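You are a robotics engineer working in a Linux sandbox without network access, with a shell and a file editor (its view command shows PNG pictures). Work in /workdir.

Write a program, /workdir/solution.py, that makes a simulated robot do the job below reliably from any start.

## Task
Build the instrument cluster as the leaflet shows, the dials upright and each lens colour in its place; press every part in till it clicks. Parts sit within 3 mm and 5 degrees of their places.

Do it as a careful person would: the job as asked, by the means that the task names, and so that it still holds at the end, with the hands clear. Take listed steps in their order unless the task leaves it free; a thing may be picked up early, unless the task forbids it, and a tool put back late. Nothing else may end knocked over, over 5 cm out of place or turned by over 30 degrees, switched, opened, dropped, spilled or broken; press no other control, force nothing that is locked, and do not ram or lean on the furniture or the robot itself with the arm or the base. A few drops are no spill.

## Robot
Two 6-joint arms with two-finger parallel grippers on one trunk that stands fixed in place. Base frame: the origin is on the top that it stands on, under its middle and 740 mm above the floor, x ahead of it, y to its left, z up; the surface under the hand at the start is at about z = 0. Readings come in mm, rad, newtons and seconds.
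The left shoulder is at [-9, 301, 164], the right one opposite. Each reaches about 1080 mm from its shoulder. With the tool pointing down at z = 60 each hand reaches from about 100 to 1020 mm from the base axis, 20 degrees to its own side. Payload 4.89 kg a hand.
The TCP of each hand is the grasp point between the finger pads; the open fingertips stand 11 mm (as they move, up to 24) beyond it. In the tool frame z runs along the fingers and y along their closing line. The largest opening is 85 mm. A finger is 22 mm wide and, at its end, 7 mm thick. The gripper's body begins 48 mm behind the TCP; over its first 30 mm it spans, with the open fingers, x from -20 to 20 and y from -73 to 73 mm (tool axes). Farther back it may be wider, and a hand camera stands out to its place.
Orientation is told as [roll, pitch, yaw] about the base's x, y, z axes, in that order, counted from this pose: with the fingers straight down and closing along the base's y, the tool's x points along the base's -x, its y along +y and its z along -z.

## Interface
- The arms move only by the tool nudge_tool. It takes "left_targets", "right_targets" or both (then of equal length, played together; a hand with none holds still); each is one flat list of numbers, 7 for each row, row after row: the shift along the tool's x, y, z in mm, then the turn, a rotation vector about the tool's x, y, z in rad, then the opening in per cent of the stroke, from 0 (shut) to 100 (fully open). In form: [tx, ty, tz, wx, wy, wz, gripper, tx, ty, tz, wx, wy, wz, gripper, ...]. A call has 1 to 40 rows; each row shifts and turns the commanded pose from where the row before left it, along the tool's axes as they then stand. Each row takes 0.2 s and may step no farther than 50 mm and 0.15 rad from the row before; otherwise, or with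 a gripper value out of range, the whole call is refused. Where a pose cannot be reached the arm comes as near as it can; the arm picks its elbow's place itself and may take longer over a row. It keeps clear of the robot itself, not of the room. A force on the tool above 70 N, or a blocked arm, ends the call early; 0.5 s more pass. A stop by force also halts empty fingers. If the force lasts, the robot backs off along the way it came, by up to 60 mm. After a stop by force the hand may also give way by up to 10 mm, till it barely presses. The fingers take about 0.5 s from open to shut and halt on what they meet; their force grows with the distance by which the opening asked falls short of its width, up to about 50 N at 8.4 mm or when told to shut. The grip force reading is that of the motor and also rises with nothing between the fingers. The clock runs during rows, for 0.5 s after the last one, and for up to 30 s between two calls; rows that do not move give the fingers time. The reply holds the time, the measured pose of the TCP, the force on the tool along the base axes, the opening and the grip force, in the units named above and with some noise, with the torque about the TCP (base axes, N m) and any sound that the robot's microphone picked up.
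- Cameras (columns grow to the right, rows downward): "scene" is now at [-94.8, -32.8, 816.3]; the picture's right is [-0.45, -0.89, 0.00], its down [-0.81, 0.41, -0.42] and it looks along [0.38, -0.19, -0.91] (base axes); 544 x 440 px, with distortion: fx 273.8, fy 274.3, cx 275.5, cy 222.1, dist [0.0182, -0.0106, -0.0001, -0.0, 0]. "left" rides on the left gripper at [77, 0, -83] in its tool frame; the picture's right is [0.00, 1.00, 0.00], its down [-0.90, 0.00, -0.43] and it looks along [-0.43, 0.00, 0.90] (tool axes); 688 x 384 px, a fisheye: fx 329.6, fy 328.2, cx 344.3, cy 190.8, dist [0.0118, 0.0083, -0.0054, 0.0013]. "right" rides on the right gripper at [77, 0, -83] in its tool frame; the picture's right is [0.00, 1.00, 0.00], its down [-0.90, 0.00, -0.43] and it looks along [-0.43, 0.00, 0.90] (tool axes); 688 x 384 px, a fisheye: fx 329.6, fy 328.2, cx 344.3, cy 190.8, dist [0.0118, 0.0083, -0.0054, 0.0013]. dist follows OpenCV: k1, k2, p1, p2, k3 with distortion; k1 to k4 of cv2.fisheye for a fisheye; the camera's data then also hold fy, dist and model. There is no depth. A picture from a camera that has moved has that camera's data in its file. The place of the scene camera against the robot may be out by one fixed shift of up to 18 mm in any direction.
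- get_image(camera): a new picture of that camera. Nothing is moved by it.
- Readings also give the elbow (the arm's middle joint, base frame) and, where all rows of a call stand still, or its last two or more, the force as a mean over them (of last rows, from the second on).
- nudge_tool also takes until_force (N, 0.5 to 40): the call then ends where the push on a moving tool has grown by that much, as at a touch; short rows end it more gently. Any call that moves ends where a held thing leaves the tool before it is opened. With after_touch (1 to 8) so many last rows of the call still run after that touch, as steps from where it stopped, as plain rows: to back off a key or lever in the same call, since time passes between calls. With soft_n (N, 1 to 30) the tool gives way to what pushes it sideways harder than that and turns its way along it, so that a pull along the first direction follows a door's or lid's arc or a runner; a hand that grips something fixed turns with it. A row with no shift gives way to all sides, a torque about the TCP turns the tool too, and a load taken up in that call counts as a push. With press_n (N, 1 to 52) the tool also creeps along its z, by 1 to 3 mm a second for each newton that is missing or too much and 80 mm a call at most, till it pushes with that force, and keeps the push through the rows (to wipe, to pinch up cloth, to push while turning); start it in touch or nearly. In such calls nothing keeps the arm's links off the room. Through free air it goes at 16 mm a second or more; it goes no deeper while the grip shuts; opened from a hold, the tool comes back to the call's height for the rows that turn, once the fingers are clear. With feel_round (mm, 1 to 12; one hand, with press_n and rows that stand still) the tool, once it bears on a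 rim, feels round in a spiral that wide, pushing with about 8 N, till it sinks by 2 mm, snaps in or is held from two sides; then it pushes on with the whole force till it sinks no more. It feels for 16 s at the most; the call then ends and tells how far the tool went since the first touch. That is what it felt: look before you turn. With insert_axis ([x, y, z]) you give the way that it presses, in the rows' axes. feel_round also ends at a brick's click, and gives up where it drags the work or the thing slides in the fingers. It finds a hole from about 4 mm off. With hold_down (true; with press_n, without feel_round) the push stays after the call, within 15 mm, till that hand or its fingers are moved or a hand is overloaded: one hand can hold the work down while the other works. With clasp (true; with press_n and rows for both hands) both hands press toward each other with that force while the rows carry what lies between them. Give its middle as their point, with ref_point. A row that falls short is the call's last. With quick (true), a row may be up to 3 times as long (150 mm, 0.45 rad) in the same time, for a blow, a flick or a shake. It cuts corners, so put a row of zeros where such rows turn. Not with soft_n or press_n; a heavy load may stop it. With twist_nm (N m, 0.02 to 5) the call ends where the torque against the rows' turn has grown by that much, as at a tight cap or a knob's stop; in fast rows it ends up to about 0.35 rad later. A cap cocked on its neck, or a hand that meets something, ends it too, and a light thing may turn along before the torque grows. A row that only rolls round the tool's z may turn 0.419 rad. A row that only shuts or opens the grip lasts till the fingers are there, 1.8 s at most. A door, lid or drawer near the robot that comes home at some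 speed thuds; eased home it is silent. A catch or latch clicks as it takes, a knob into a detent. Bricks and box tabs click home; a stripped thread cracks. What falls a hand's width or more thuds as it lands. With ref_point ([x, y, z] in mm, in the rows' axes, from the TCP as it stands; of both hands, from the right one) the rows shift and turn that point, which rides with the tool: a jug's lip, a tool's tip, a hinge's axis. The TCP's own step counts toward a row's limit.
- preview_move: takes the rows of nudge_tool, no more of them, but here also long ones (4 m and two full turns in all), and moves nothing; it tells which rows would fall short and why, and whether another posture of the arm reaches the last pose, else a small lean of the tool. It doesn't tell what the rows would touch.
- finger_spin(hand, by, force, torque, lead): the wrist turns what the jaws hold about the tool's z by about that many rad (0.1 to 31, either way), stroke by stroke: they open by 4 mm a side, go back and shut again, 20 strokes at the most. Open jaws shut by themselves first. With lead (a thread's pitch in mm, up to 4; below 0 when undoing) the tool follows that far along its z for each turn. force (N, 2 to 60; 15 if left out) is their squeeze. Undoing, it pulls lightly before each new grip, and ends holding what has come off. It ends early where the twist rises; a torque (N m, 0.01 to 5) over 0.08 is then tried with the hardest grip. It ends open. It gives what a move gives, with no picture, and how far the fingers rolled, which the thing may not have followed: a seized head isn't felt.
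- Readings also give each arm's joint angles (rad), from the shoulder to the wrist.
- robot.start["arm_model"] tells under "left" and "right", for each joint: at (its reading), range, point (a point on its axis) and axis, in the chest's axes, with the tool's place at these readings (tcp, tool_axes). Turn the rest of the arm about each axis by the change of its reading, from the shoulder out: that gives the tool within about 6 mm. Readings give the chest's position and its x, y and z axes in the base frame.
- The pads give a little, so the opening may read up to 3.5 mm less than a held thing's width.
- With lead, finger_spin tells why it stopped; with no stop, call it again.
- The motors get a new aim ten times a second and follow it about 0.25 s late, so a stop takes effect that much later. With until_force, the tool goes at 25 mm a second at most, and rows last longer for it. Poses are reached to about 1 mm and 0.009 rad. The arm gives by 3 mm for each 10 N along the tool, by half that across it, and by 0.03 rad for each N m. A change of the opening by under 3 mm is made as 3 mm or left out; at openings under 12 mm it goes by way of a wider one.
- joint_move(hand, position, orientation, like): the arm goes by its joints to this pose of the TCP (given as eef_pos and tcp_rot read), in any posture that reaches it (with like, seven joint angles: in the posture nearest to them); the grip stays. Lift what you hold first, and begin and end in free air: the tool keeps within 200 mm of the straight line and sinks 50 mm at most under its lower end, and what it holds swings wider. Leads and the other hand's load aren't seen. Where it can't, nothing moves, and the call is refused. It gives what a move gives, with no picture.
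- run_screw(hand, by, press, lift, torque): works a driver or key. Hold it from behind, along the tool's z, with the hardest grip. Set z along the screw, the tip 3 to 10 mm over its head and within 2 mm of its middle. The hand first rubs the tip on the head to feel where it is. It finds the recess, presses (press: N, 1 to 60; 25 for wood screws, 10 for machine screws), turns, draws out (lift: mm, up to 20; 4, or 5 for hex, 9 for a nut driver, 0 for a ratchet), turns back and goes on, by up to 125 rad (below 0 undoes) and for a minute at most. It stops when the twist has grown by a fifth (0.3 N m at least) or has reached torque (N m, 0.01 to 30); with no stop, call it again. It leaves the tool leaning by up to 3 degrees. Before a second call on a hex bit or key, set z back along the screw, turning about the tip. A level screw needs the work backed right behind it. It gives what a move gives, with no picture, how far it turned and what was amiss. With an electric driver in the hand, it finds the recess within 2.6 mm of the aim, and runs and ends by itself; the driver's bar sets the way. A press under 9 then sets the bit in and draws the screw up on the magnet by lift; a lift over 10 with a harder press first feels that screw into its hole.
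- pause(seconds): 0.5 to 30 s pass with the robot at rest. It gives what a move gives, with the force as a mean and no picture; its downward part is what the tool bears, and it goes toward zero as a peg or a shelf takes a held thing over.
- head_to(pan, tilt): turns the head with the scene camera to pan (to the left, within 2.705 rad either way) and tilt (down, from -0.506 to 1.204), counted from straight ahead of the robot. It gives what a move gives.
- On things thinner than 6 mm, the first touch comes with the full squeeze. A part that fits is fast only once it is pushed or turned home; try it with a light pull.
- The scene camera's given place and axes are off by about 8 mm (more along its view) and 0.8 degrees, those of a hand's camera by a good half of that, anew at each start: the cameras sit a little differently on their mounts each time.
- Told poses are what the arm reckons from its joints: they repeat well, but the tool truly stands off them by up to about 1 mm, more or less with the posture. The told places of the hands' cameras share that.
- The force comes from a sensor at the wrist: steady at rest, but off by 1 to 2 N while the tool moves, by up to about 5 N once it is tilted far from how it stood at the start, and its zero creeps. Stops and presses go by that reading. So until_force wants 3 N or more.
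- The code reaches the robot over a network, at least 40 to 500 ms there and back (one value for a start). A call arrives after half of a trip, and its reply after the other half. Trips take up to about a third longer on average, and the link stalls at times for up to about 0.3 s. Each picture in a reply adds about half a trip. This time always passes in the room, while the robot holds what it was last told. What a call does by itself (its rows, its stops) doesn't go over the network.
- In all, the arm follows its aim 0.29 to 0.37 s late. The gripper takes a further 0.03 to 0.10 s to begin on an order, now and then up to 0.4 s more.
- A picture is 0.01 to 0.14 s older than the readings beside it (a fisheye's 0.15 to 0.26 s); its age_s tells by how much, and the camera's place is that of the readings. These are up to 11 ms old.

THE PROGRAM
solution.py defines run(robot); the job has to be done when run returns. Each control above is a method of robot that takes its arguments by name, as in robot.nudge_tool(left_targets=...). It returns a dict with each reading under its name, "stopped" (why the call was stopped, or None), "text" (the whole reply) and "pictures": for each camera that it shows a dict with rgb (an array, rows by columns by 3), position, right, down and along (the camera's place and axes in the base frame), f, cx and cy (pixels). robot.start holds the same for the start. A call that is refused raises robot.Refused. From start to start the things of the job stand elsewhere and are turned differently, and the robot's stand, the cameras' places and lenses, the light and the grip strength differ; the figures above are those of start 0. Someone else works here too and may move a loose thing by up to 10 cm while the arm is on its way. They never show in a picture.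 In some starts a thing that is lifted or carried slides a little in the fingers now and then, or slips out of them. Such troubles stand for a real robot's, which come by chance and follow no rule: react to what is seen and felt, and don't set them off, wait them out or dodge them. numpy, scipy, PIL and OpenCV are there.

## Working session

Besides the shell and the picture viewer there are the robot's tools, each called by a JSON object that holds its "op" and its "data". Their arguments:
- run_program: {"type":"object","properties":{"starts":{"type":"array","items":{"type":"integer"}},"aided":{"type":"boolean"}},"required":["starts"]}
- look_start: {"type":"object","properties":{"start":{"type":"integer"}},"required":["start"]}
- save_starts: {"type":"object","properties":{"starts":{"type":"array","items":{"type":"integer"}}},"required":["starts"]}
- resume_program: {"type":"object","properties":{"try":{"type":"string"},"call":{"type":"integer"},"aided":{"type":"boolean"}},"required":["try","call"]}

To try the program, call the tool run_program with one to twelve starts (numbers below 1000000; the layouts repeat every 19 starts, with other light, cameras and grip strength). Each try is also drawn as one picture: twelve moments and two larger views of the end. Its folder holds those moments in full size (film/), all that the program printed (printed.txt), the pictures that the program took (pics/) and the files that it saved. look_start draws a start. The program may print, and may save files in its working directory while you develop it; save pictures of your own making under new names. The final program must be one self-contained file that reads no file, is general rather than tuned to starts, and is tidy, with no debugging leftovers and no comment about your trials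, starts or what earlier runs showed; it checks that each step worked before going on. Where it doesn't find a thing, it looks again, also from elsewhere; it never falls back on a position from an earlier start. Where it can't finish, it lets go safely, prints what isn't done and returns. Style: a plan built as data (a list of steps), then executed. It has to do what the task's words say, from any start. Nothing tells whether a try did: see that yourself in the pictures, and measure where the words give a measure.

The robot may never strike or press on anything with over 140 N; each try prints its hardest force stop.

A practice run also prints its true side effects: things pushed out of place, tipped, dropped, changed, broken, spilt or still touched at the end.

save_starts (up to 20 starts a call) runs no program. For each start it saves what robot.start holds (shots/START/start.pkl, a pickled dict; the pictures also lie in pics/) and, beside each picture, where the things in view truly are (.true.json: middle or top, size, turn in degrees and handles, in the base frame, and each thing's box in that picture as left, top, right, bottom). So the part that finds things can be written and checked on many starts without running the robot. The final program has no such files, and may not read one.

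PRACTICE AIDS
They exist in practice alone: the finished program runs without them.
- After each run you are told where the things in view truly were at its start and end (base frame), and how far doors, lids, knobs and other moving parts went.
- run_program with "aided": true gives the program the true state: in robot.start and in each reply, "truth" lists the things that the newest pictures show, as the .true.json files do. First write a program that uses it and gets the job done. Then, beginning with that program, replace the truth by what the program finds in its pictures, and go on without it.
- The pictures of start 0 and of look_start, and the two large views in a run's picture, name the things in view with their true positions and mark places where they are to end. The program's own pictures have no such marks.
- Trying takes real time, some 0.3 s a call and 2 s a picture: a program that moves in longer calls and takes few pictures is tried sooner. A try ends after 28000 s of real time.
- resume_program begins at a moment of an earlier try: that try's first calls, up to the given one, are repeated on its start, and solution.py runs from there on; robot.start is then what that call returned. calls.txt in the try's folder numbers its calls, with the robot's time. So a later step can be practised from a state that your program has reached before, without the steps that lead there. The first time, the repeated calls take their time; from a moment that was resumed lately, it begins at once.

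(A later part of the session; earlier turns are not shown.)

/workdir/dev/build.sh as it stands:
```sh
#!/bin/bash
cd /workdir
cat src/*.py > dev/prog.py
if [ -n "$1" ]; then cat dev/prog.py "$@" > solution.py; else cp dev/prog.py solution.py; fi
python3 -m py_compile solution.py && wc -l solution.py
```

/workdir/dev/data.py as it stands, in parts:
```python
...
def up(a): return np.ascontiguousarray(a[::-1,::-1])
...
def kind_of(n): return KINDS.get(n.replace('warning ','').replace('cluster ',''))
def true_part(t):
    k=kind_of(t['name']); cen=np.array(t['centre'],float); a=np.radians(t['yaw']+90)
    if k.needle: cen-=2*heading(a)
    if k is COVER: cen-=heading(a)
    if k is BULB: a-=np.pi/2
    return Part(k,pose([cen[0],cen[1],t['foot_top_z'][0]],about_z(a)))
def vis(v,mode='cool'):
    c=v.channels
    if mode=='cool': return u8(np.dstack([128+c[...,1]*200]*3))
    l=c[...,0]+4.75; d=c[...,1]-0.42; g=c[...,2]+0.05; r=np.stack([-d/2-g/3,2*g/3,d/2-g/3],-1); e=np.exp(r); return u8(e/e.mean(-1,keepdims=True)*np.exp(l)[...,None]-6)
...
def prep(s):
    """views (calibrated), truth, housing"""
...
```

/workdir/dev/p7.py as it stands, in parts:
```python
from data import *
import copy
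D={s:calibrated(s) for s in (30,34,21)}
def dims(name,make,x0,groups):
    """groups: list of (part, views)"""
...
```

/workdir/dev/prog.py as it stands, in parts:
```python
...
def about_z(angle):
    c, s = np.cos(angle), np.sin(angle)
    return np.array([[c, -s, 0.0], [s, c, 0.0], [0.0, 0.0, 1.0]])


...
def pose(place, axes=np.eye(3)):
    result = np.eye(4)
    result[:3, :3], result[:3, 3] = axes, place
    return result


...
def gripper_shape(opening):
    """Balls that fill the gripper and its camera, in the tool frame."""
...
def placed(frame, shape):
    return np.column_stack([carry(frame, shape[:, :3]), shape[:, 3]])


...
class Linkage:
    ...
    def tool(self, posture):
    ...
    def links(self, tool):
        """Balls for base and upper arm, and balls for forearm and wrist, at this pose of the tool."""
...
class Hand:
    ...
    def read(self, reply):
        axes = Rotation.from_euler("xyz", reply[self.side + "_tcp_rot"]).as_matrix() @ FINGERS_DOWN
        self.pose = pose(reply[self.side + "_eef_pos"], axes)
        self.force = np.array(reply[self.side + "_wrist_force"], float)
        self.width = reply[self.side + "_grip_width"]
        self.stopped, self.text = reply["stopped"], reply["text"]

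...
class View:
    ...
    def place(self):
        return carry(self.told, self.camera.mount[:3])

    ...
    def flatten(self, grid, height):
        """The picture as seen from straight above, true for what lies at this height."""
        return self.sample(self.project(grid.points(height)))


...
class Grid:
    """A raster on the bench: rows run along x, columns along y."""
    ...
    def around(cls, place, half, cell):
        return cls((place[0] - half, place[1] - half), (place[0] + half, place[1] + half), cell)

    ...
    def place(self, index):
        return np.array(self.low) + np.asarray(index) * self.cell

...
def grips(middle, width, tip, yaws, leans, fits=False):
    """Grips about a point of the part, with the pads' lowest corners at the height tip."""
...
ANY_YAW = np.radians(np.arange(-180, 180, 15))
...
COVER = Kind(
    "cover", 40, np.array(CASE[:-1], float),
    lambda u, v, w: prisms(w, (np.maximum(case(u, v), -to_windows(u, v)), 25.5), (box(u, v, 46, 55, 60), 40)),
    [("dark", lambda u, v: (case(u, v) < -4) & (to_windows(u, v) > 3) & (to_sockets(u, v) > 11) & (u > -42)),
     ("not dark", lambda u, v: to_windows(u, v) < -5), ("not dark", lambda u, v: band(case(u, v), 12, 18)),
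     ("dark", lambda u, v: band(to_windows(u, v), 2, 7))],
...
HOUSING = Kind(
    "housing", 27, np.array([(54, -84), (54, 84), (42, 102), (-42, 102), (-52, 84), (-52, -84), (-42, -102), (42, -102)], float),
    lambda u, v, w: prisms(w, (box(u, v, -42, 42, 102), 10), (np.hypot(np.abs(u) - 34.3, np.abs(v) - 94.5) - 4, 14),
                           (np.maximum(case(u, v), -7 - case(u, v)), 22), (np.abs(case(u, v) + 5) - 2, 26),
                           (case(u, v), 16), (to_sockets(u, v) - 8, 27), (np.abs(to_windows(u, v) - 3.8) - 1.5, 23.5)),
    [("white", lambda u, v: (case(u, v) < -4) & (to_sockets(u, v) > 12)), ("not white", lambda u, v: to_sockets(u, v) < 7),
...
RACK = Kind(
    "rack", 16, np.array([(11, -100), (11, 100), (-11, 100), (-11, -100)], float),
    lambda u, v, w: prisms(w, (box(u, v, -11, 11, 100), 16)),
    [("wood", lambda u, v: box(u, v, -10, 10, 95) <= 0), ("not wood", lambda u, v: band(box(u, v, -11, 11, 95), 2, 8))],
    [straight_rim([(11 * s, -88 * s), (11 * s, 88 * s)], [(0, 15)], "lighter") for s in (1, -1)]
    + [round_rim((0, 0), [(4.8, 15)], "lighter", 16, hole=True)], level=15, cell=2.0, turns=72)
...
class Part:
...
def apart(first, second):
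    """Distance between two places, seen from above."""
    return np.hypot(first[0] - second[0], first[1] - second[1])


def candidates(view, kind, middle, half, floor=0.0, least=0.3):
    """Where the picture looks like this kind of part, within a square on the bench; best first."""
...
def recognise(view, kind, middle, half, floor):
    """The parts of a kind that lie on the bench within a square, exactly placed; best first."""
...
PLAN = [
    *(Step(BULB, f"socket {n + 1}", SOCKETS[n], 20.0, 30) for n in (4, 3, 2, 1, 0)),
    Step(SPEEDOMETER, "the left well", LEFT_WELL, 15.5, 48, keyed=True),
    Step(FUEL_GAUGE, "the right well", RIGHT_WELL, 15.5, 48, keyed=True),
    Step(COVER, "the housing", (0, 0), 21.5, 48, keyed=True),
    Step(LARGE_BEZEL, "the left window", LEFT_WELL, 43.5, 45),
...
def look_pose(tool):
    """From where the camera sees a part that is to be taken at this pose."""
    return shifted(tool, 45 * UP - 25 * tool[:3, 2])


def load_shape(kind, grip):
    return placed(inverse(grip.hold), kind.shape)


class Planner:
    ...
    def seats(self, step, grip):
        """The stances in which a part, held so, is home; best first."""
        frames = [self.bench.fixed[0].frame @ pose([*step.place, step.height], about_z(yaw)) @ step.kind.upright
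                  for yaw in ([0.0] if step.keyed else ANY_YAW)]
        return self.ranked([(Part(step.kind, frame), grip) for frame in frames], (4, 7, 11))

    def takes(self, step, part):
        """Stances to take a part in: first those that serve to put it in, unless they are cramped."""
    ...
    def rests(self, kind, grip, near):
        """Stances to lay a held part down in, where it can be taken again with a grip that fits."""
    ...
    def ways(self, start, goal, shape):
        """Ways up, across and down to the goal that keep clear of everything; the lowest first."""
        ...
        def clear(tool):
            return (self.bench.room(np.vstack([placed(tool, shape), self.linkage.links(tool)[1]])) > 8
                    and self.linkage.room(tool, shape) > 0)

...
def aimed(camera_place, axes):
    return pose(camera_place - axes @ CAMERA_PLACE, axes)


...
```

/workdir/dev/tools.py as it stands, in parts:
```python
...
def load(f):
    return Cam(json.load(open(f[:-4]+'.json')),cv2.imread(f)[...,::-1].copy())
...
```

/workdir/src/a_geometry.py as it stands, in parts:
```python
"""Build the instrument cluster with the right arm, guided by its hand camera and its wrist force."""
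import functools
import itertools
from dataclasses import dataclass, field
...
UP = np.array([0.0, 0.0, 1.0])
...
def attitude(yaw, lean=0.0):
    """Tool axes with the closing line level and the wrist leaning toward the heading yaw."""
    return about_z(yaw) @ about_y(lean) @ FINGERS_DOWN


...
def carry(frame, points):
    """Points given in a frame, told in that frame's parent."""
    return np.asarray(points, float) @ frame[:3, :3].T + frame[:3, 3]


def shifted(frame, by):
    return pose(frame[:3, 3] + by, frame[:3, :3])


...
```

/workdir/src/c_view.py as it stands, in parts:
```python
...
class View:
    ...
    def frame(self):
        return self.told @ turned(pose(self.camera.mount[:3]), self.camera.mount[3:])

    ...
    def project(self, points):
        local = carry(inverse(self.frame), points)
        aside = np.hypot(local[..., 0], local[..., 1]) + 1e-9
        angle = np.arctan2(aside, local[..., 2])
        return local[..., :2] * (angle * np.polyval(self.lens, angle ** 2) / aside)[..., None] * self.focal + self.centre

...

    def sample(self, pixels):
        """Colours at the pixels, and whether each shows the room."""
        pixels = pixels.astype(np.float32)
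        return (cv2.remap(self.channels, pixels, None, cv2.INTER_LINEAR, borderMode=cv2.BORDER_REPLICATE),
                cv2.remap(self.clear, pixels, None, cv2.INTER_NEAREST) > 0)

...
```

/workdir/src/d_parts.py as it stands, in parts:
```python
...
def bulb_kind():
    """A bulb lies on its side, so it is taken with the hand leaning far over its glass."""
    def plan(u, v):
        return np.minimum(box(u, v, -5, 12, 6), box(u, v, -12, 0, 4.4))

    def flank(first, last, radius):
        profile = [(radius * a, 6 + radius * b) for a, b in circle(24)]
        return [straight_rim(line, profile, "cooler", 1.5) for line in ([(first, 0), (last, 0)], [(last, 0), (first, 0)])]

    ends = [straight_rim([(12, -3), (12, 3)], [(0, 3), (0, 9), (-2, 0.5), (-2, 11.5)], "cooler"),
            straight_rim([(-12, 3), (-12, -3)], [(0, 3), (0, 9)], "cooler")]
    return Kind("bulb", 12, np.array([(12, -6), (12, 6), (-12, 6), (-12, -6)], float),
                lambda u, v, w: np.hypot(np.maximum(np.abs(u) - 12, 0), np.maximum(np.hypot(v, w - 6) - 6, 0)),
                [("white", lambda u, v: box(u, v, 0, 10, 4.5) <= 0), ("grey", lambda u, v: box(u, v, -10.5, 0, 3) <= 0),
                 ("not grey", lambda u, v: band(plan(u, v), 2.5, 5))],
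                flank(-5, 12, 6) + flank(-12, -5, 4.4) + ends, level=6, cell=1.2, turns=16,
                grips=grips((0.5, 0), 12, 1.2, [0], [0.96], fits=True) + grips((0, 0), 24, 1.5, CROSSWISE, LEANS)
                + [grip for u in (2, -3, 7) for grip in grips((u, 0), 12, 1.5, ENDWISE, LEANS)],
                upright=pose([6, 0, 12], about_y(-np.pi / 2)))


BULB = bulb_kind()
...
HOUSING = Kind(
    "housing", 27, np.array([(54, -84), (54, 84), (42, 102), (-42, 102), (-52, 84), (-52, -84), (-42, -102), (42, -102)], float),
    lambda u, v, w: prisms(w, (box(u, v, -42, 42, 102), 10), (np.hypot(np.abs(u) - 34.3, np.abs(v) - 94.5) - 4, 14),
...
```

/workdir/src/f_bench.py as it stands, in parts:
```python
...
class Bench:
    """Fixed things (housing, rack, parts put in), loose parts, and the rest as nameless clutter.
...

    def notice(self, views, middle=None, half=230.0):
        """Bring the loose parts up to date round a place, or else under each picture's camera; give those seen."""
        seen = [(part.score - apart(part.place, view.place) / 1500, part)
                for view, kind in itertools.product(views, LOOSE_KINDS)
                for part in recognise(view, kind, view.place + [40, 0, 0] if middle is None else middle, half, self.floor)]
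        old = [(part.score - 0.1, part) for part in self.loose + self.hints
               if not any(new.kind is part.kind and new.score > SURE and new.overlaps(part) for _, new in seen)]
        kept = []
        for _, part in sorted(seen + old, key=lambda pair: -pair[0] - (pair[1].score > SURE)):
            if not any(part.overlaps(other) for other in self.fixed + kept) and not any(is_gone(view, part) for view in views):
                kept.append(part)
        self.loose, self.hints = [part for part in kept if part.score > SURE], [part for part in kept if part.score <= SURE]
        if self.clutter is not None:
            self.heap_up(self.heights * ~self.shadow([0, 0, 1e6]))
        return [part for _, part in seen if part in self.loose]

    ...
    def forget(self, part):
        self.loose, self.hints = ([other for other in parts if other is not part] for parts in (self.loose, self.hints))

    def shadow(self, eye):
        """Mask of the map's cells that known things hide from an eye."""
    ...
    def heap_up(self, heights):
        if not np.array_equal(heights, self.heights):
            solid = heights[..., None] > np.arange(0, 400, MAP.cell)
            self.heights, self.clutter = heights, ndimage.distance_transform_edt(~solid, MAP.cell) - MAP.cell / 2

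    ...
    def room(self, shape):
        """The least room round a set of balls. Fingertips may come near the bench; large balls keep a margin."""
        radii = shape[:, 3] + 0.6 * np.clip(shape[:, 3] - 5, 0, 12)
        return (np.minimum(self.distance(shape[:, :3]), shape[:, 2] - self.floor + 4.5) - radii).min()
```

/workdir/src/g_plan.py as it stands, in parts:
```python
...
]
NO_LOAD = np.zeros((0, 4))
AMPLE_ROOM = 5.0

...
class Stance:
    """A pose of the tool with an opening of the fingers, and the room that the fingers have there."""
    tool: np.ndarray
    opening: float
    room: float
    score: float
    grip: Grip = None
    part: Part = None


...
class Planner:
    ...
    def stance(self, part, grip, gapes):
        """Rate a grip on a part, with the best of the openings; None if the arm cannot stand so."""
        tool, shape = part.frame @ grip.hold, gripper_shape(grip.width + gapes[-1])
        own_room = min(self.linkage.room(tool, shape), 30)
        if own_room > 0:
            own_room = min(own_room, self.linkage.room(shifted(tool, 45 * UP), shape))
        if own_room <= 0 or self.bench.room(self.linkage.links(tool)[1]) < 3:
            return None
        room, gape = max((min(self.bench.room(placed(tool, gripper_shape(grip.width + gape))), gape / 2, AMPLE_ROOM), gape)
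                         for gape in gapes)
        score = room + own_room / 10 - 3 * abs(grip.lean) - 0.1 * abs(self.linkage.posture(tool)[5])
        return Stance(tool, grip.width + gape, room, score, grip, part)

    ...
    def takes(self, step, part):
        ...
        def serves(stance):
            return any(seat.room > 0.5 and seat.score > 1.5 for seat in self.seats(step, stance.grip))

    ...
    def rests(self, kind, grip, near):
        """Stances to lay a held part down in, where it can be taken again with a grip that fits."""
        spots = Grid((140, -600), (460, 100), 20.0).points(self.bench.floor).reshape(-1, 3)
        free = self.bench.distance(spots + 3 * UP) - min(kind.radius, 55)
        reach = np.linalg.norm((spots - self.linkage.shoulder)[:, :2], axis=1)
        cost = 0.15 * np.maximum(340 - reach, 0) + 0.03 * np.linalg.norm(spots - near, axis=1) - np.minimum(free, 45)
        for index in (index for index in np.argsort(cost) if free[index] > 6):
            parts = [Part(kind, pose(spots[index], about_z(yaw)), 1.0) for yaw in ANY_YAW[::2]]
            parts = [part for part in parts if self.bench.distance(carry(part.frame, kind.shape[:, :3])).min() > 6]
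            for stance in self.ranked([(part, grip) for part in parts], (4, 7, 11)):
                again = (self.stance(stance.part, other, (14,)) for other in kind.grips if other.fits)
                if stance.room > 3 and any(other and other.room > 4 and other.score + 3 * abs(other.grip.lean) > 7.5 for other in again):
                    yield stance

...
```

View /workdir/pics/a.png

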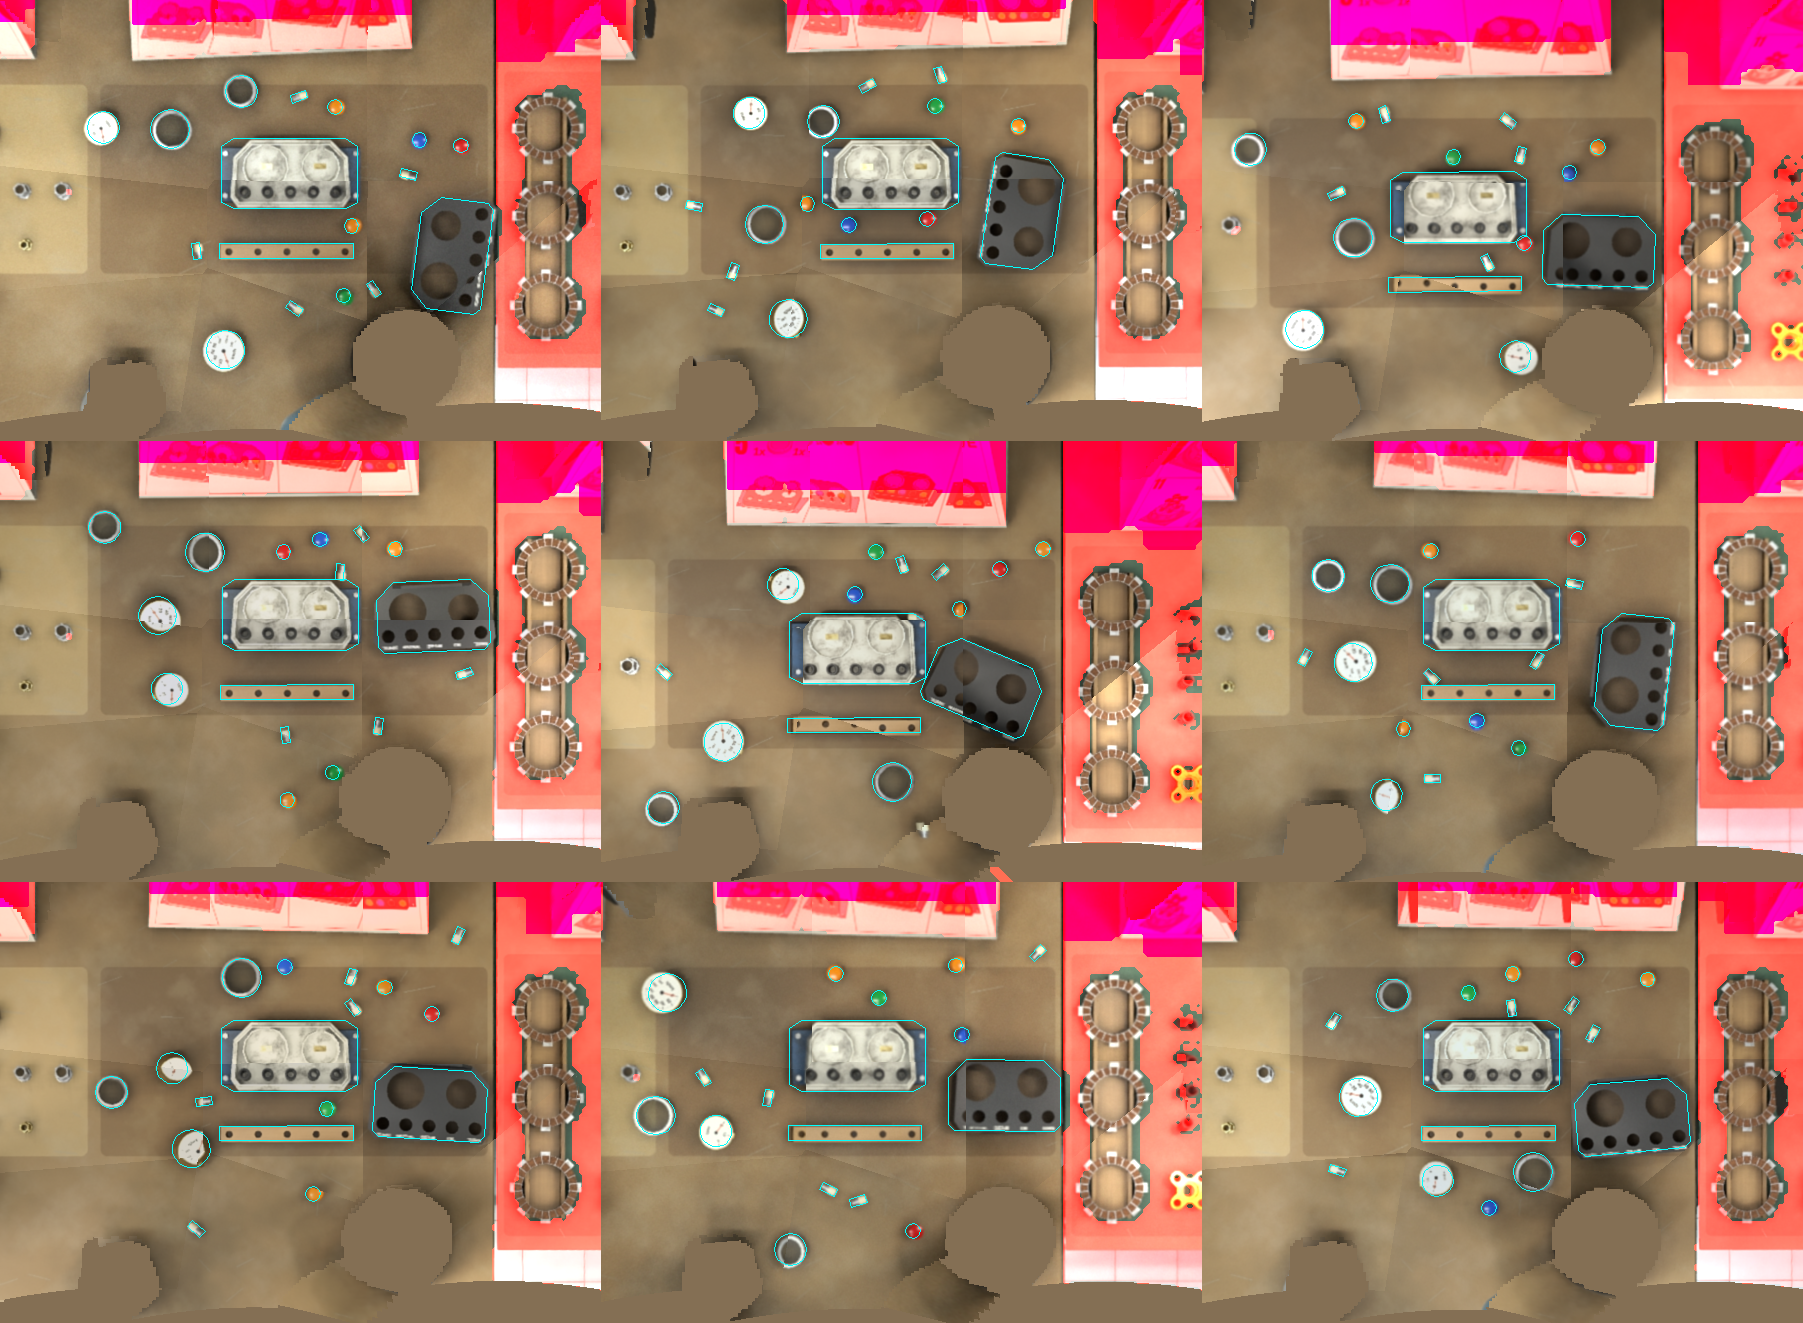

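```bash
cd /workdir/dev && python3 -c "
from data import *
V,tr,b=prep(52)
for t in tr:
    if 'bulb' in t['name']: print(t['name'],t['centre'],t['yaw'],t['size'],t.get('foot_top_z'))
P,h=pickle.load(open('/tmp/bench52.pkl','rb'))
for n,f,s in P:
    if n=='bulb': print(f[:3,3].round(1),round(s,2))
print([t['name'] for t in tr])
"
```

```text
warning bulb [338.0, -291.0, 6.0] 86.0 [12.0, 12.0, 24.0] [0.0, 12.0]
warning bulb [20.0, -297.0, 6.0] 7.0 [12.0, 12.0, 24.0] [0.0, 12.0]
warning bulb [254.0, 85.0, 6.0] -130.0 [12.0, 12.0, 24.0] [0.0, 12.0]
warning bulb [415.0, -272.0, 6.0] -161.0 [12.0, 12.0, 24.0] [0.0, 12.0]
warning bulb [403.0, -329.0, 6.0] -47.0 [12.0, 12.0, 24.0] [0.0, 12.0]
[ 414.7 -271.7    1. ] 1.0
[ 403.4 -328.5    1. ] 1.0
[253.6  85.4   1. ] 0.97
['warning bulb', 'warning bulb', 'warning bulb', 'warning bulb', 'warning bulb', 'speedometer', 'fuel gauge', 'cluster cover', 'large bezel', 'small bezel', 'orange lens', 'green lens', 'blue lens', 'red lens', 'orange lens', 'friction plate', 'leaflet', 'footrest nut', 'leaflet', 'friction plate']
```

```bash
cd /workdir && python3 - <<'E'
import re
p='src/d_parts.py'; s=open(p).read()
s=s.replace('''"housing", 27, np.array([(54, -84), (54, 84), (42, 102), (-42, 102), (-52, 84), (-52, -84), (-42, -102), (42, -102)], float),''',
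'''"housing", 27, np.array([(54, -58), (54, 58), (42, 70), (42, 102), (-42, 102), (-42, 84), (-52, 75),
                             (-52, -75), (-42, -84), (-42, -102), (42, -102), (42, -70)], float),''')
open(p,'w').write(s)
E
dev/build.sh; cd dev; python3 -c "
from data import *
V,tr,b=prep(52); ims=[]
for t in tr[:2]:
    p=true_part(t); row=[]
    for v in V[:9]:
        c=candidates(v,BULB,p.place,10,b.floor,0.05); r=recognise(v,BULB,p.place,10,b.floor)
        print(v.place.round(),[round(x.score,2) for x in c],[round(x.score,2) for x in r])
        g=Grid.around(p.place,40,0.4); ch,cl=v.flatten(g,6)
        class W: channels=ch
        im=vis(W,'rgb').copy(); im[~cl,0]//=2; row.append(up(im))
    ims.append(np.hstack(row))
cv2.imwrite('/workdir/pics/a.png',np.vstack(ims)[...,::-1])
"
```

```text
1169 solution.py
[ 422. -477.  328.] [np.float64(0.61)] []
[ 422. -247.  328.] [np.float64(0.66)] [np.float64(0.42)]
[422. -18. 328.] [np.float64(0.67)] [np.float64(0.45)]
[242.   2. 327.] [np.float64(0.51)] []
[122.  -8. 327.] [np.float64(0.37)] []
[  92. -197.  327.] [np.float64(0.55)] []
[ 242. -248.  327.] [np.float64(0.7)] [np.float64(0.48)]
[ 243. -478.  328.] [np.float64(0.64)] []
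[ 132. -567.  327.] [np.float64(0.12), np.float64(0.12)] []
[ 422. -477.  328.] [np.float64(0.12), np.float64(0.12), np.float64(0.12)] []
[ 422. -247.  328.] [np.float64(0.12), np.float64(0.12), np.float64(0.12)] []
[422. -18. 328.] [np.float64(0.12), np.float64(0.12), np.float64(0.12)] []
[242.   2. 327.] [np.float64(0.12), np.float64(0.12), np.float64(0.12)] []
[122.  -8. 327.] [np.float64(1.0)] [np.float64(1.0)]
[  92. -197.  327.] [np.float64(0.38)] []
[ 242. -248.  327.] [np.float64(0.12), np.float64(0.12), np.float64(0.12)] []
[ 243. -478.  328.] [np.float64(0.12), np.float64(0.12), np.float64(0.12)] []
[ 132. -567.  327.] [np.float64(0.12), np.float64(0.12), np.float64(0.12)] []
```

View /workdir/pics/a.png

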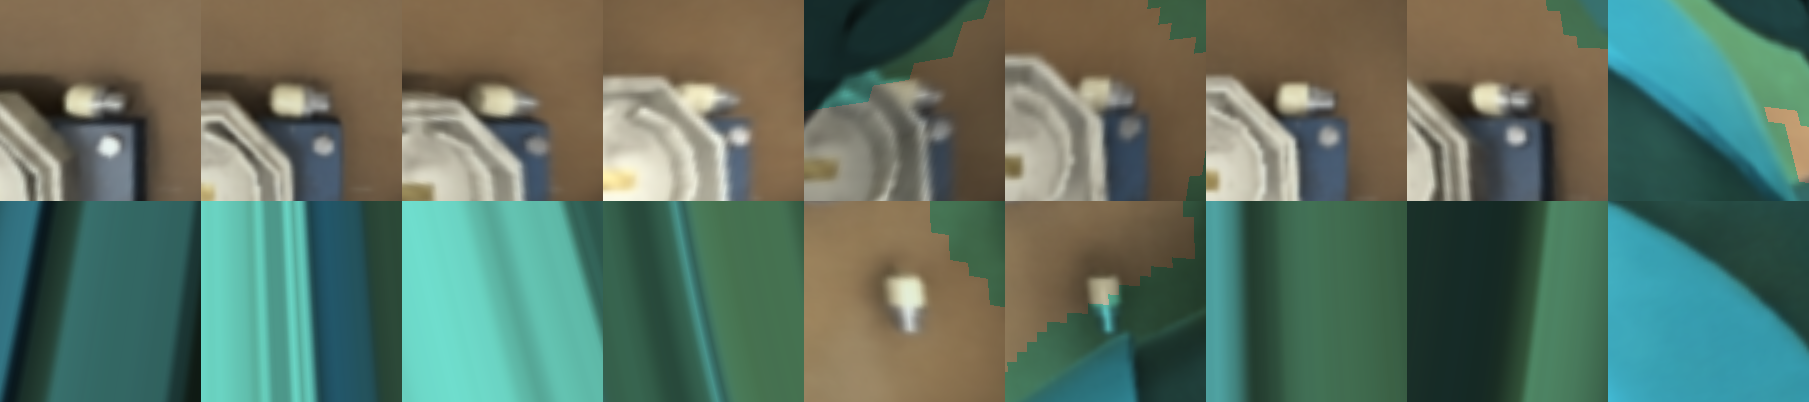

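```bash
cd /workdir && python3 - <<'E'
p='src/c_view.py'; s=open(p).read()
s=s.replace('''    def sample(self, pixels):''','''    def without(self, part):
        """The same picture with a known part masked out."""
        view = copy.copy(self)
        view.clear = self.clear.copy()
        for height in np.linspace(0, part.kind.height, 6):
            corners = carry(part.frame, np.insert(part.kind.outline, 2, height, 1))
            edges = np.linspace(corners, np.roll(corners, -1, 0), 8, axis=1).reshape(-1, 3)
            cv2.fillPoly(view.clear, [np.int32(self.project(edges).round())], 0)
        return view

    def sample(self, pixels):''')
open(p,'w').write(s)
p='src/a_geometry.py'; s=open(p).read()
s=s.replace('import functools\n','import copy\nimport functools\n')
open(p,'w').write(s)
p='src/f_bench.py'; s=open(p).read()
s=s.replace('half=230.0','half=300.0')
s=s.replace('''        seen = [(part.score - apart(''','''        views = [view.without(self.fixed[0]) for view in views]
        seen = [(part.score - apart(''')
open(p,'w').write(s)
E
dev/build.sh; cd dev; time python3 q9.py 52 39 40 41 46 50
cat > /workdir/dev/d1.py <<'E'
"""dry run of the planner on true layouts"""
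from data import *
import time
from multiprocessing import Pool
cv2.setNumThreads(1)
def world(s):
    f=f'/tmp/w{s}.pkl'
    if not os.path.exists(f):
        V,tr,b=prep(s); pickle.dump((tr,b.floor,[p.frame for p in b.fixed]),open(f,'wb'))
    tr,floor,F=pickle.load(open(f,'rb')); b=Bench(); b.floor=floor; b.fixed=[Part(HOUSING,F[0]),Part(RACK,F[1])]
    b.loose=[true_part(t) for t in tr if kind_of(t['name'])]
    for p in b.loose: p.frame[2,3]=floor; p.score=1
    b.heap_up(pickle.load(open(f'/tmp/bench{s}.pkl','rb'))[1]*~b.shadow([0,0,1e6])); return b
def one(s):
    b=world(s); pl=Planner(LK,b); at=aimed(np.r_[300,-250,330.],attitude(0,.25)); out=[]; t0=time.time()
    def go(goal,shape):
        return next(pl.ways(at,goal,shape),None) is not None
    for st in PLAN:
        parts=[p for p in b.loose if p.kind is st.kind]; part=parts[0]; tag=st.kind.name[:3]
        for k in range(3):
            for t in itertools.islice(pl.takes(st,part),25):
                lp=look_pose(t.tool)
                if b.room(placed(lp,gripper_shape(70.)))>=3 and go(lp,gripper_shape(70.)): break
            else: tag+='!NOTAKE%s'%part.place[:2].round().astype(int).tolist(); b.forget(part); break
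            b.forget(part); at=t.tool; sh=np.vstack([gripper_shape(t.grip.width),load_shape(st.kind,t.grip)])
            tag+=('F' if not t.grip.fits else '')+('(r%.1f)'%t.room if t.room<2 else '')
            for u in itertools.islice(pl.seats(st,t.grip) if t.grip.fits else pl.rests(st.kind,t.grip,at[:3,3]),12):
                if go(shifted(u.tool,13*UP),sh): break
            else: tag+='!NOPUT'; break
            at=shifted(u.tool,25*UP)
            if t.grip.fits: b.fixed.append(u.part); tag+='(s%.1f)'%u.room if u.room<1.5 else ''; break
            part=u.part; b.loose.append(part)
        out.append(tag)
    print(s,int(time.time()-t0),' '.join(out),flush=True)
if __name__=='__main__': Pool(2).map(one,list(map(int,sys.argv[1:])),1)
E
time timeout 400 python3 d1.py 38 39 52 41
```

```text
1181 solution.py
39 [ 288.5 -405.4    1. ]
52 [ 287.9 -204.7    1. ]
40 [ 338.1 -255.     0.9]
41 [ 338.3 -255.     1.1]
46 [ 337.6 -254.2    1. ]
50 [ 287.9 -204.6    0.6]
bulb low [(0.8, 52), (0.83, 40), (0.86, 39), (0.86, 41)] err [0.6 1.4] yaw [0.05 0.06]
speedometer low [(0.9, 50), (0.94, 41), (0.97, 52), (0.97, 39)] err [1.  1.2] yaw [0.01 0.03]
fuel gauge low [(0.96, 41), (0.98, 40), (0.98, 46), (0.98, 50)] err [0.6 1.2] yaw [0.01 0.01]
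large bezel low [(0.8, 46), (0.99, 39), (1.0, 40), (1.0, 52)] err [0.5 1.4] yaw [0. 0.]
small bezel low [(0.9, 50), (0.91, 52), (0.93, 46), (1.0, 39)] err [0.7 1.1] yaw [0. 0.]
orange lens low [(0.84, 39), (0.88, 46), (0.89, 39), (0.89, 41)] err [0.5 1.3] yaw [0. 0.]
green lens low [(0.91, 52), (0.96, 39), (0.96, 40), (0.97, 46)] err [0.7 1.3] yaw [0. 0.]
blue lens low [(0.9, 40), (0.91, 41), (0.96, 39), (0.96, 50)] err [0.6 1.7] yaw [0. 0.]
red lens low [(0.8, 50), (0.94, 41), (0.95, 52), (0.98, 40)] err [0.6 0.8] yaw [0. 0.]
cover low [(0.82, 50), (0.84, 46), (0.86, 52), (0.89, 41)] err [0.6 1. ] yaw [0.   0.01]
33 [('bulb', 0.63, 50, [267, 197]), ('bulb', 0.56, 40, [391, 200]), ('bulb', 0.56, 46, [308, 138]), ('bulb', 0.55, 50, [258, 127]), ('bulb', 0.54, 52, [258, 128]), ('bulb', 0.53, 52, [338, 250]), ('bulb', 0.53, 52, [361, 250]), ('bulb', 0.53, 50, [360, 249])]
38 6 bulF bulF bulF bulFFF bulF spe fue covF lar sma ora gre(s0.6) blu red oraF
39 7 bul bulF bulF bul!NOTAKE[222, -374] bulF!NOTAKE[160, -80] spe fue covF lar sma ora gre(s0.6) blu red ora
52 9 bul!NOTAKE[338, -291] bulF bulF bulFFF bulF spe fue covF larF smaF ora gre(s0.6) blu red ora
41 9 bulF bul bul bulFFF bulF spe fue covF lar sma ora gre(s0.6) blu red ora
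real	0m47.217s
user	1m32.075s
sys	0m1.269s

real	0m18.669s
user	0m35.590s
sys	0m0.423s
```

```bash
cd /workdir/dev && cat > d2.py <<'E'
from d1 import *
for s in (38,39,41,44):
    b=world(s); pl=Planner(LK,b); print(s)
    for st in PLAN:
        best=None
        for g in [g for g in st.kind.grips if g.fits][:60:1 if st.kind is BULB or st.kind is COVER else 1]:
            if st.kind not in (BULB,COVER) and not st.keyed and abs(np.arctan2(g.hold[1,1],g.hold[0,1])-np.pi/2)>0.01: continue
            r=pl.seats(st,g)
            if r and (best is None or r[0].score>best[0].score): best=r
        f=lambda u:'(az%d l%.2f room%.1f sc%.1f op%.0f)'%(np.degrees(np.arctan2(-u.tool[1,2],-u.tool[0,2])),u.grip.lean,u.room,u.score,u.opening-u.grip.width)
        print(' ',st.kind.name,*map(f,best[:3])); b.fixed.append(best[0].part)
E
python3 d2.py
```

```text
38
  bulb (az60 l0.96 room3.5 sc3.3 op7) (az45 l0.96 room2.6 sc2.0 op7) (az75 l0.96 room2.0 sc1.9 op4)
  bulb (az60 l0.96 room3.2 sc3.0 op7) (az75 l0.96 room2.0 sc1.9 op4) (az-29 l0.96 room2.0 sc1.7 op4)
  bulb (az60 l0.96 room3.5 sc3.3 op7) (az-14 l0.96 room4.1 sc2.7 op11) (az75 l0.96 room2.0 sc1.9 op4)
  bulb (az0 l0.96 room3.2 sc0.4 op11) (az-14 l0.96 room0.4 sc0.3 op11) (az-29 l0.96 room0.4 sc0.2 op7)
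  bulb (az-29 l0.96 room2.0 sc1.9 op4) (az-14 l0.96 room1.5 sc1.3 op4)
  speedometer (az-180 l0.00 room5.0 sc8.0 op11)
  fuel gauge (az-180 l0.00 room5.0 sc8.0 op11)
  cover (az-180 l0.00 room1.9 sc4.9 op11)
  large bezel (az-180 l0.00 room5.0 sc8.0 op11) (az-180 l0.00 room5.0 sc8.0 op11) (az-180 l0.00 room5.0 sc7.9 op11)
  small bezel (az-180 l0.00 room5.0 sc8.0 op11) (az-180 l0.00 room5.0 sc8.0 op11) (az-180 l0.00 room5.0 sc8.0 op11)Traceback (most recent call last):
  File "/workdir/dev/d2.py", line 11, in <module>
    print(' ',st.kind.name,*map(f,best[:3])); b.fixed.append(best[0].part)
                                  ~~~~^^^^
TypeError: 'NoneType' object is not subscriptable
```

```bash
cd /workdir/dev && cat > d3.py <<'E'
from d1 import *
for s in (38,39,41,44):
    b=world(s); b.loose=[]; pl=Planner(LK,b); print(s,b.fixed[0].place.round()); g=BULB.grips[0]
    for st in PLAN[:5]:
        o=[]
        for yaw in ANY_YAW:
            p=Part(BULB,b.fixed[0].frame@pose([*st.place,st.height],about_z(yaw))@BULB.upright); T=p.frame@g.hold; sh=gripper_shape(23)
            own=min(LK.room(T,sh),LK.room(shifted(T,45*UP),sh),30); lr=b.room(LK.links(T)[1]); fr=b.room(placed(T,gripper_shape(19)))
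            if own>0: o.append('%d:%d/%d/%.1f'%(np.degrees(np.arctan2(-T[1,2],-T[0,2])),own,min(lr,30),fr))
        print(' ',' '.join(o)); b.fixed.append(p)
E
python3 d3.py
```

```text
38 [ 288. -205.    1.]
  45:25/30/2.6 60:30/30/3.5 75:30/30/1.2 90:30/30/-1.0 105:30/30/-1.2 120:30/30/-1.2 135:30/30/-1.2 -74:6/30/-1.2 -59:30/30/-1.1 -44:30/30/-1.0 -29:11/30/-1.1
  45:12/30/1.2 60:30/30/3.2 75:30/30/1.2 90:30/30/-1.0 105:30/30/-1.2 120:30/30/-1.2 135:30/30/-1.2 150:4/30/-1.2 -74:17/30/-0.9 -59:30/30/-3.5 -44:30/30/-3.5 -29:28/30/1.9 -14:2/30/4.1
  45:1/30/2.6 60:30/30/3.5 75:30/30/1.2 90:30/30/-1.0 105:30/30/-1.2 120:30/30/-1.2 135:30/30/-1.2 150:30/30/-1.2 -74:30/30/-0.9 -59:30/30/-3.5 -44:30/30/-3.5 -29:30/30/1.9 -14:17/30/4.1
  0:4/30/2.7 60:20/30/0.4 75:30/30/0.4 90:30/30/-1.0 105:30/30/-1.2 120:30/30/-1.2 135:30/30/-1.2 150:30/30/-1.2 165:30/30/-1.2 -74:30/30/-0.9 -59:30/30/-3.5 -44:30/30/-3.5 -29:30/30/0.4 -14:30/30/0.4
  0:16/30/-1.2 60:11/30/-1.1 75:30/30/-1.2 90:30/30/-1.2 105:30/30/-1.2 120:30/30/-1.2 135:30/30/-1.2 150:30/30/-1.2 165:30/30/-1.2 -179:30/30/-1.2 -74:30/30/-0.9 -59:30/30/-3.5 -44:30/30/-3.5 -29:30/30/1.9 -14:30/30/0.4
39 [ 289. -405.    1.]
  0:30/30/-1.2 14:30/30/0.4 29:30/30/3.4 44:30/30/2.6 59:30/30/3.5 74:14/30/1.2 -105:17/30/-1.2 -90:1/30/-1.2 -15:17/30/-1.2
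  0:28/30/4.1 14:30/30/3.4 29:30/30/1.3 44:30/30/1.2 59:30/30/3.2 74:30/30/1.2 -90:7/30/-1.0 -15:3/30/4.1
  0:13/30/4.1 14:30/30/4.1 29:30/30/3.6 44:30/30/2.6 59:30/30/3.5 74:30/30/1.2 89:29/30/-1.0 -90:8/30/-1.0 -75:1/30/-0.9
  14:22/30/1.3 29:30/30/0.4 44:30/30/0.4 59:30/30/0.4 74:30/30/0.4 89:30/30/-1.0 -75:14/30/-0.9
  14:5/30/-1.2 29:30/30/-1.1 44:30/30/-1.0 59:30/30/-1.1 74:30/30/-1.2 89:30/30/-1.2 104:30/30/-1.2 -75:14/30/-0.9 -60:13/30/-3.5
41 [ 338. -255.    1.]
  30:23/30/3.4 45:30/30/2.6 60:30/30/3.5 75:30/30/1.2 90:30/30/-1.0 105:30/30/-1.2 120:30/30/-1.2 -89:29/30/-1.2 -74:30/30/-1.2 -59:30/30/-1.1 -44:17/30/-1.0
  30:10/30/1.3 45:30/30/1.2 60:30/30/3.2 75:30/30/1.2 90:30/30/-1.0 105:30/30/-1.2 120:30/30/-1.2 135:30/30/-1.2 -89:30/30/-1.0 -74:30/30/-0.9 -59:30/30/-3.5 -44:30/30/-3.5 -29:7/30/1.9
  45:27/30/2.6 60:30/30/3.5 75:30/30/1.2 90:30/30/-1.0 105:30/30/-1.2 120:30/30/-1.2 135:30/30/-1.2 -89:30/30/-1.0 -74:30/30/-0.9 -59:30/30/-3.5 -44:30/30/-3.5 -29:21/30/1.9
  45:16/30/0.4 60:30/30/0.4 75:30/30/0.4 90:30/30/-1.0 105:30/30/-1.2 120:30/30/-1.2 135:30/30/-1.2 150:30/30/-1.2 -89:30/30/-1.0 -74:30/30/-0.9 -59:30/30/-3.5 -44:30/30/-3.5 -29:30/30/0.4 -14:8/30/0.4
  45:5/30/-1.0 60:30/30/-1.1 75:30/30/-1.2 90:30/30/-1.2 105:30/30/-1.2 120:30/30/-1.2 135:30/30/-1.2 150:30/30/-1.2 165:30/30/-1.2 -89:30/30/-1.0 -74:30/30/-0.9 -59:30/30/-3.5 -44:30/30/-3.5 -29:30/30/1.9 -14:21/30/0.4
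44 [ 338. -355.    1.]
  0:11/30/-1.2 15:30/30/0.4 30:30/30/3.4 45:30/30/2.6 60:30/30/3.5 75:30/30/1.2 90:30/30/-1.0 -104:24/30/-1.2 -89:30/30/-1.2 -74:22/30/-1.2
  15:25/30/3.4 30:30/30/1.3 45:30/30/1.2 60:30/30/3.2 75:30/30/1.2 90:30/30/-1.0 105:30/30/-1.2 -104:6/30/-1.2 -89:30/30/-1.0 -74:30/30/-0.9 -59:11/30/-3.5
  15:11/30/4.1 30:30/30/3.6 45:30/30/2.6 60:30/30/3.5 75:30/30/1.2 90:30/30/-1.0 105:30/30/-1.2 -89:30/30/-1.0 -74:30/30/-0.9 -59:25/30/-3.5 -44:1/30/-3.5
  30:25/30/0.4 45:30/30/0.4 60:30/30/0.4 75:30/30/0.4 90:30/30/-1.0 105:30/30/-1.2 120:30/30/-1.2 -89:29/30/-1.0 -74:30/30/-0.9 -59:30/30/-3.5 -44:15/30/-3.5
  30:12/30/-1.1 45:30/30/-1.0 60:30/30/-1.1 75:30/30/-1.2 90:30/30/-1.2 105:30/30/-1.2 120:30/30/-1.2 135:26/30/-1.2 -89:30/30/-1.0 -74:30/30/-0.9 -59:30/30/-3.5 -44:30/30/-3.5 -29:5/30/1.9
```

```bash
cd /workdir/dev && cat > d3.py <<'E'
from d1 import *
for u0,lean in ((0.5,.96),(2,.96),(1,1.05),(2,1.05),(3,1.05),(2,1.13)):
  g=grips((u0,0),12,1.2,[0],[lean],fits=True)[0]; print(u0,lean)
  for s in (38,39,41,44):
    b=world(s); b.loose=[]; pl=Planner(LK,b); o=[]
    for st in PLAN[:5]:
        r=pl.seats(st,g); u=r[0]; o.append('az%d %.1f/%.1f n%d'%(np.degrees(np.arctan2(-u.tool[1,2],-u.tool[0,2])),u.room,u.score,sum(x.room>1 for x in r))); b.fixed.append(u.part)
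    print('  ',' | '.join(o))
E
python3 d3.py
```

```text
0.5 0.96
   az60 3.5/3.3 n3 | az60 3.2/3.0 n5 | az60 3.5/3.3 n5 | az0 3.2/0.4 n1 | az-29 2.0/1.9 n2
   az59 3.5/3.4 n5 | az0 5.0/4.7 n7 | az14 4.5/4.3 n6 | az14 1.4/0.5 n1 | az44 -0.1/-0.2 n0
   az60 3.5/3.3 n4 | az60 3.2/3.0 n5 | az60 3.5/3.3 n4 | az60 0.4/0.3 n0 | az-29 2.0/1.9 n2
   az60 3.5/3.4 n5 | az60 3.2/3.1 n5 | az60 3.5/3.4 n5 | az60 0.4/0.3 n0 | az45 -0.1/-0.2 n1
2 0.96
   az60 3.7/3.5 n3 | az60 3.5/3.3 n5 | az60 3.7/3.5 n5 | az-14 1.9/1.8 n5 | az-29 2.4/2.3 n2
   az59 3.7/3.6 n5 | az0 5.0/4.7 n7 | az14 4.9/4.7 n6 | az59 1.9/1.8 n5 | az44 0.2/0.0 n0
   az60 3.7/3.5 n4 | az60 3.5/3.4 n5 | az60 3.7/3.5 n4 | az60 1.9/1.8 n5 | az-29 2.4/2.3 n2
   az60 3.7/3.6 n5 | az60 3.5/3.4 n5 | az60 3.7/3.6 n5 | az60 1.9/1.8 n4 | az45 0.2/0.0 n1
1 1.05
   az60 3.7/3.3 n4 | az60 3.5/3.1 n5 | az60 3.7/3.3 n5 | az-14 1.9/1.5 n5 | az-29 2.4/2.0 n2
   az59 3.7/3.4 n4 | az0 5.0/4.6 n7 | az14 4.8/4.4 n6 | az14 2.1/1.7 n6 | az44 0.8/0.4 n0
   az60 3.7/3.3 n5 | az60 3.5/3.1 n5 | az60 3.7/3.3 n5 | az60 1.9/1.5 n5 | az-29 2.4/2.0 n2
   az60 3.7/3.3 n5 | az60 3.5/3.1 n6 | az60 3.7/3.3 n5 | az60 1.9/1.5 n5 | az-74 0.9/0.5 n1
2 1.05
   az60 4.2/3.8 n5 | az60 3.5/3.1 n6 | az60 4.2/3.8 n6 | az-14 2.9/2.5 n6 | az-29 2.5/2.1 n3
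   az59 4.2/3.9 n4 | az0 5.0/4.6 n7 | az14 5.0/4.6 n7 | az14 3.1/2.6 n7 | az44 1.3/0.8 n2
   az60 4.2/3.8 n6 | az60 3.5/3.1 n6 | az60 4.2/3.8 n6 | az60 2.9/2.5 n6 | az-29 2.5/2.0 n4
   az60 4.2/3.8 n5 | az15 3.8/3.4 n7 | az60 4.2/3.8 n6 | az60 2.9/2.5 n6 | az-74 1.6/1.2 n3
3 1.05
   az60 4.7/4.3 n12 | az60 4.3/3.9 n11 | az60 4.7/4.3 n11 | az-14 3.9/3.5 n12 | az-29 2.6/2.2 n13
   az59 4.7/4.4 n8 | az0 5.0/4.6 n8 | az14 5.0/4.6 n9 | az14 4.0/3.6 n8 | az44 2.0/1.6 n8
   az60 4.7/4.4 n12 | az60 4.3/3.9 n11 | az60 4.7/4.3 n12 | az60 3.9/3.5 n12 | az-29 2.6/2.2 n13
   az60 4.7/4.4 n11 | az15 4.7/4.3 n11 | az60 4.7/4.4 n10 | az60 3.9/3.5 n10 | az-74 2.1/1.7 n11
2 1.13
   az60 4.3/3.6 n12 | az60 4.3/3.6 n11 | az-14 4.5/3.9 n12 | az-14 4.0/3.3 n12 | az-74 2.7/2.1 n15
   az59 4.3/3.7 n9 | az0 5.0/4.3 n9 | az14 5.0/4.3 n8 | az59 4.0/3.3 n8 | az44 2.3/1.7 n8
   az60 4.3/3.6 n14 | az60 4.3/3.6 n11 | az60 4.3/3.6 n13 | az60 4.0/3.3 n13 | az-74 2.7/2.1 n14
   az60 4.3/3.7 n12 | az15 4.4/3.7 n11 | az60 4.3/3.7 n10 | az60 4.0/3.3 n11 | az-74 2.7/2.1 n11
```

```bash
cd /workdir && python3 - <<'E'
p='src/d_parts.py'; s=open(p).read()
s=s.replace("grips((0.5, 0), 12, 1.2, [0], [0.96], fits=True)","grips((2.5, 0), 12, 1.2, [0], [1.05], fits=True)")
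open(p,'w').write(s)
p='src/g_plan.py'; s=open(p).read()
s=s.replace('''    """A pose of the tool with an opening of the fingers, and the room that the fingers have there."""
    tool: np.ndarray
    opening: float
    room: float
    score: float
    grip: Grip = None
    part: Part = None
''','''    """A grip on a part: the tool's pose, the fingers' opening, their room and the arm's own freedom."""
    part: Part
    grip: Grip
    tool: np.ndarray
    opening: float
    room: float
    freedom: float
    score: float
''')
s=s.replace('''        own_room = min(self.linkage.room(tool, shape), 30)
        if own_room > 0:
            own_room = min(own_room, self.linkage.room(shifted(tool, 45 * UP), shape))
        if own_room <= 0 or''','''        freedom = min(self.linkage.room(tool, shape), 30)
        if freedom > 0:
            freedom = min(freedom, self.linkage.room(shifted(tool, 45 * UP), shape))
        if freedom <= 0 or''')
s=s.replace('''room + own_room / 10''','room + freedom / 10').replace("Stance(tool, grip.width + gape, room, score, grip, part)","Stance(part, grip, tool, grip.width + gape, room, freedom, score)")
s=s.replace("seat.room > 0.5 and seat.score > 1.5","seat.room > 0.3 and seat.freedom > 10")
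s=s.replace("other.score + 3 * abs(other.grip.lean) > 7.5","other.freedom > 25")
s=s.replace("NO_LOAD = np.zeros((0, 4))\n","")
open(p,'w').write(s)
E
dev/build.sh; cd dev; time timeout 550 python3 d1.py $(seq 38 56)
```

```text
1181 solution.py
38 6 bulF bulF bulF bulF bulF spe fue covF lar sma ora gre(s0.6) blu red oraF
39 7 bul bulF bulF bul!NOTAKE[222, -374] bulF!NOTAKE[160, -80] spe fue covF lar sma ora gre(s0.6) blu red ora
40 9 bulF bul bulF bul bul!NOTAKE[279, -321] spe fue covF lar sma ora gre(s0.6) blu red ora
41 10 bulF bul bulF bulF bulF spe fue covF lar sma ora gre(s0.6) blu red ora
43 6 bul bul!NOTAKE[200, -293] bul bulF bulF spe fue cov lar sma ora gre(s0.6) blu red ora
42 9 bul bulF bul bulF bulF spe fue cov lar sma ora greF(s0.6) blu red ora
44 10 bulF bul bulF bulF bulF spe fue covF lar sma ora gre(s0.6) blu redF ora
45 11 bulF bulF bul bulFF bulFF spe fue cov lar sma ora greF(s0.6) blu red(r0.1) ora
47 5 bulF bul bulF bul bulF spe fue covF lar sma ora gre(s0.6) blu red ora
46 10 bulF bulF bulF bulF bulF spe fue covF lar sma ora gre(s0.6) blu red ora
48 11 bul bulF bulF bulF bulF spe fue covF lar sma ora greF(s0.6) blu red ora
49 9 bulF bul bulF bulF bulF spe fue covF lar sma ora gre(s0.6) blu red!NOTAKE[271, -310] ora
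50 5 bulF bulF bul bulF bulF spe fueF covF lar sma ora gre(s0.6) blu red!NOTAKE[235, -303] ora
51 10 bulF bulF bulF bulF bulF spe fue cov lar sma ora greF(s0.6) blu red ora
53 4 bulF bul!NOTAKE[246, -165] bulF(r-0.0) bulF bulF spe fue covF lar sma ora gre(s0.6) blu red ora
52 10 bul!NOTAKE[338, -291] bulF bulF bulF bulF spe fue covF larF smaF ora gre(s0.6) blu red ora
54 4 bulF bulF bulF bulF bulF spe fue covF lar sma ora gre!NOTAKE[260, -310] blu red ora
55 5 bulF bulF bulF bulF bulF spe fue cov lar sma ora gre(s0.6) blu redF ora
56 6 bul bulF bulF bul bulF spe fue covF larF sma ora gre(s0.6) blu red ora
real	1m27.068s
user	2m42.699s
sys	0m2.801s
```

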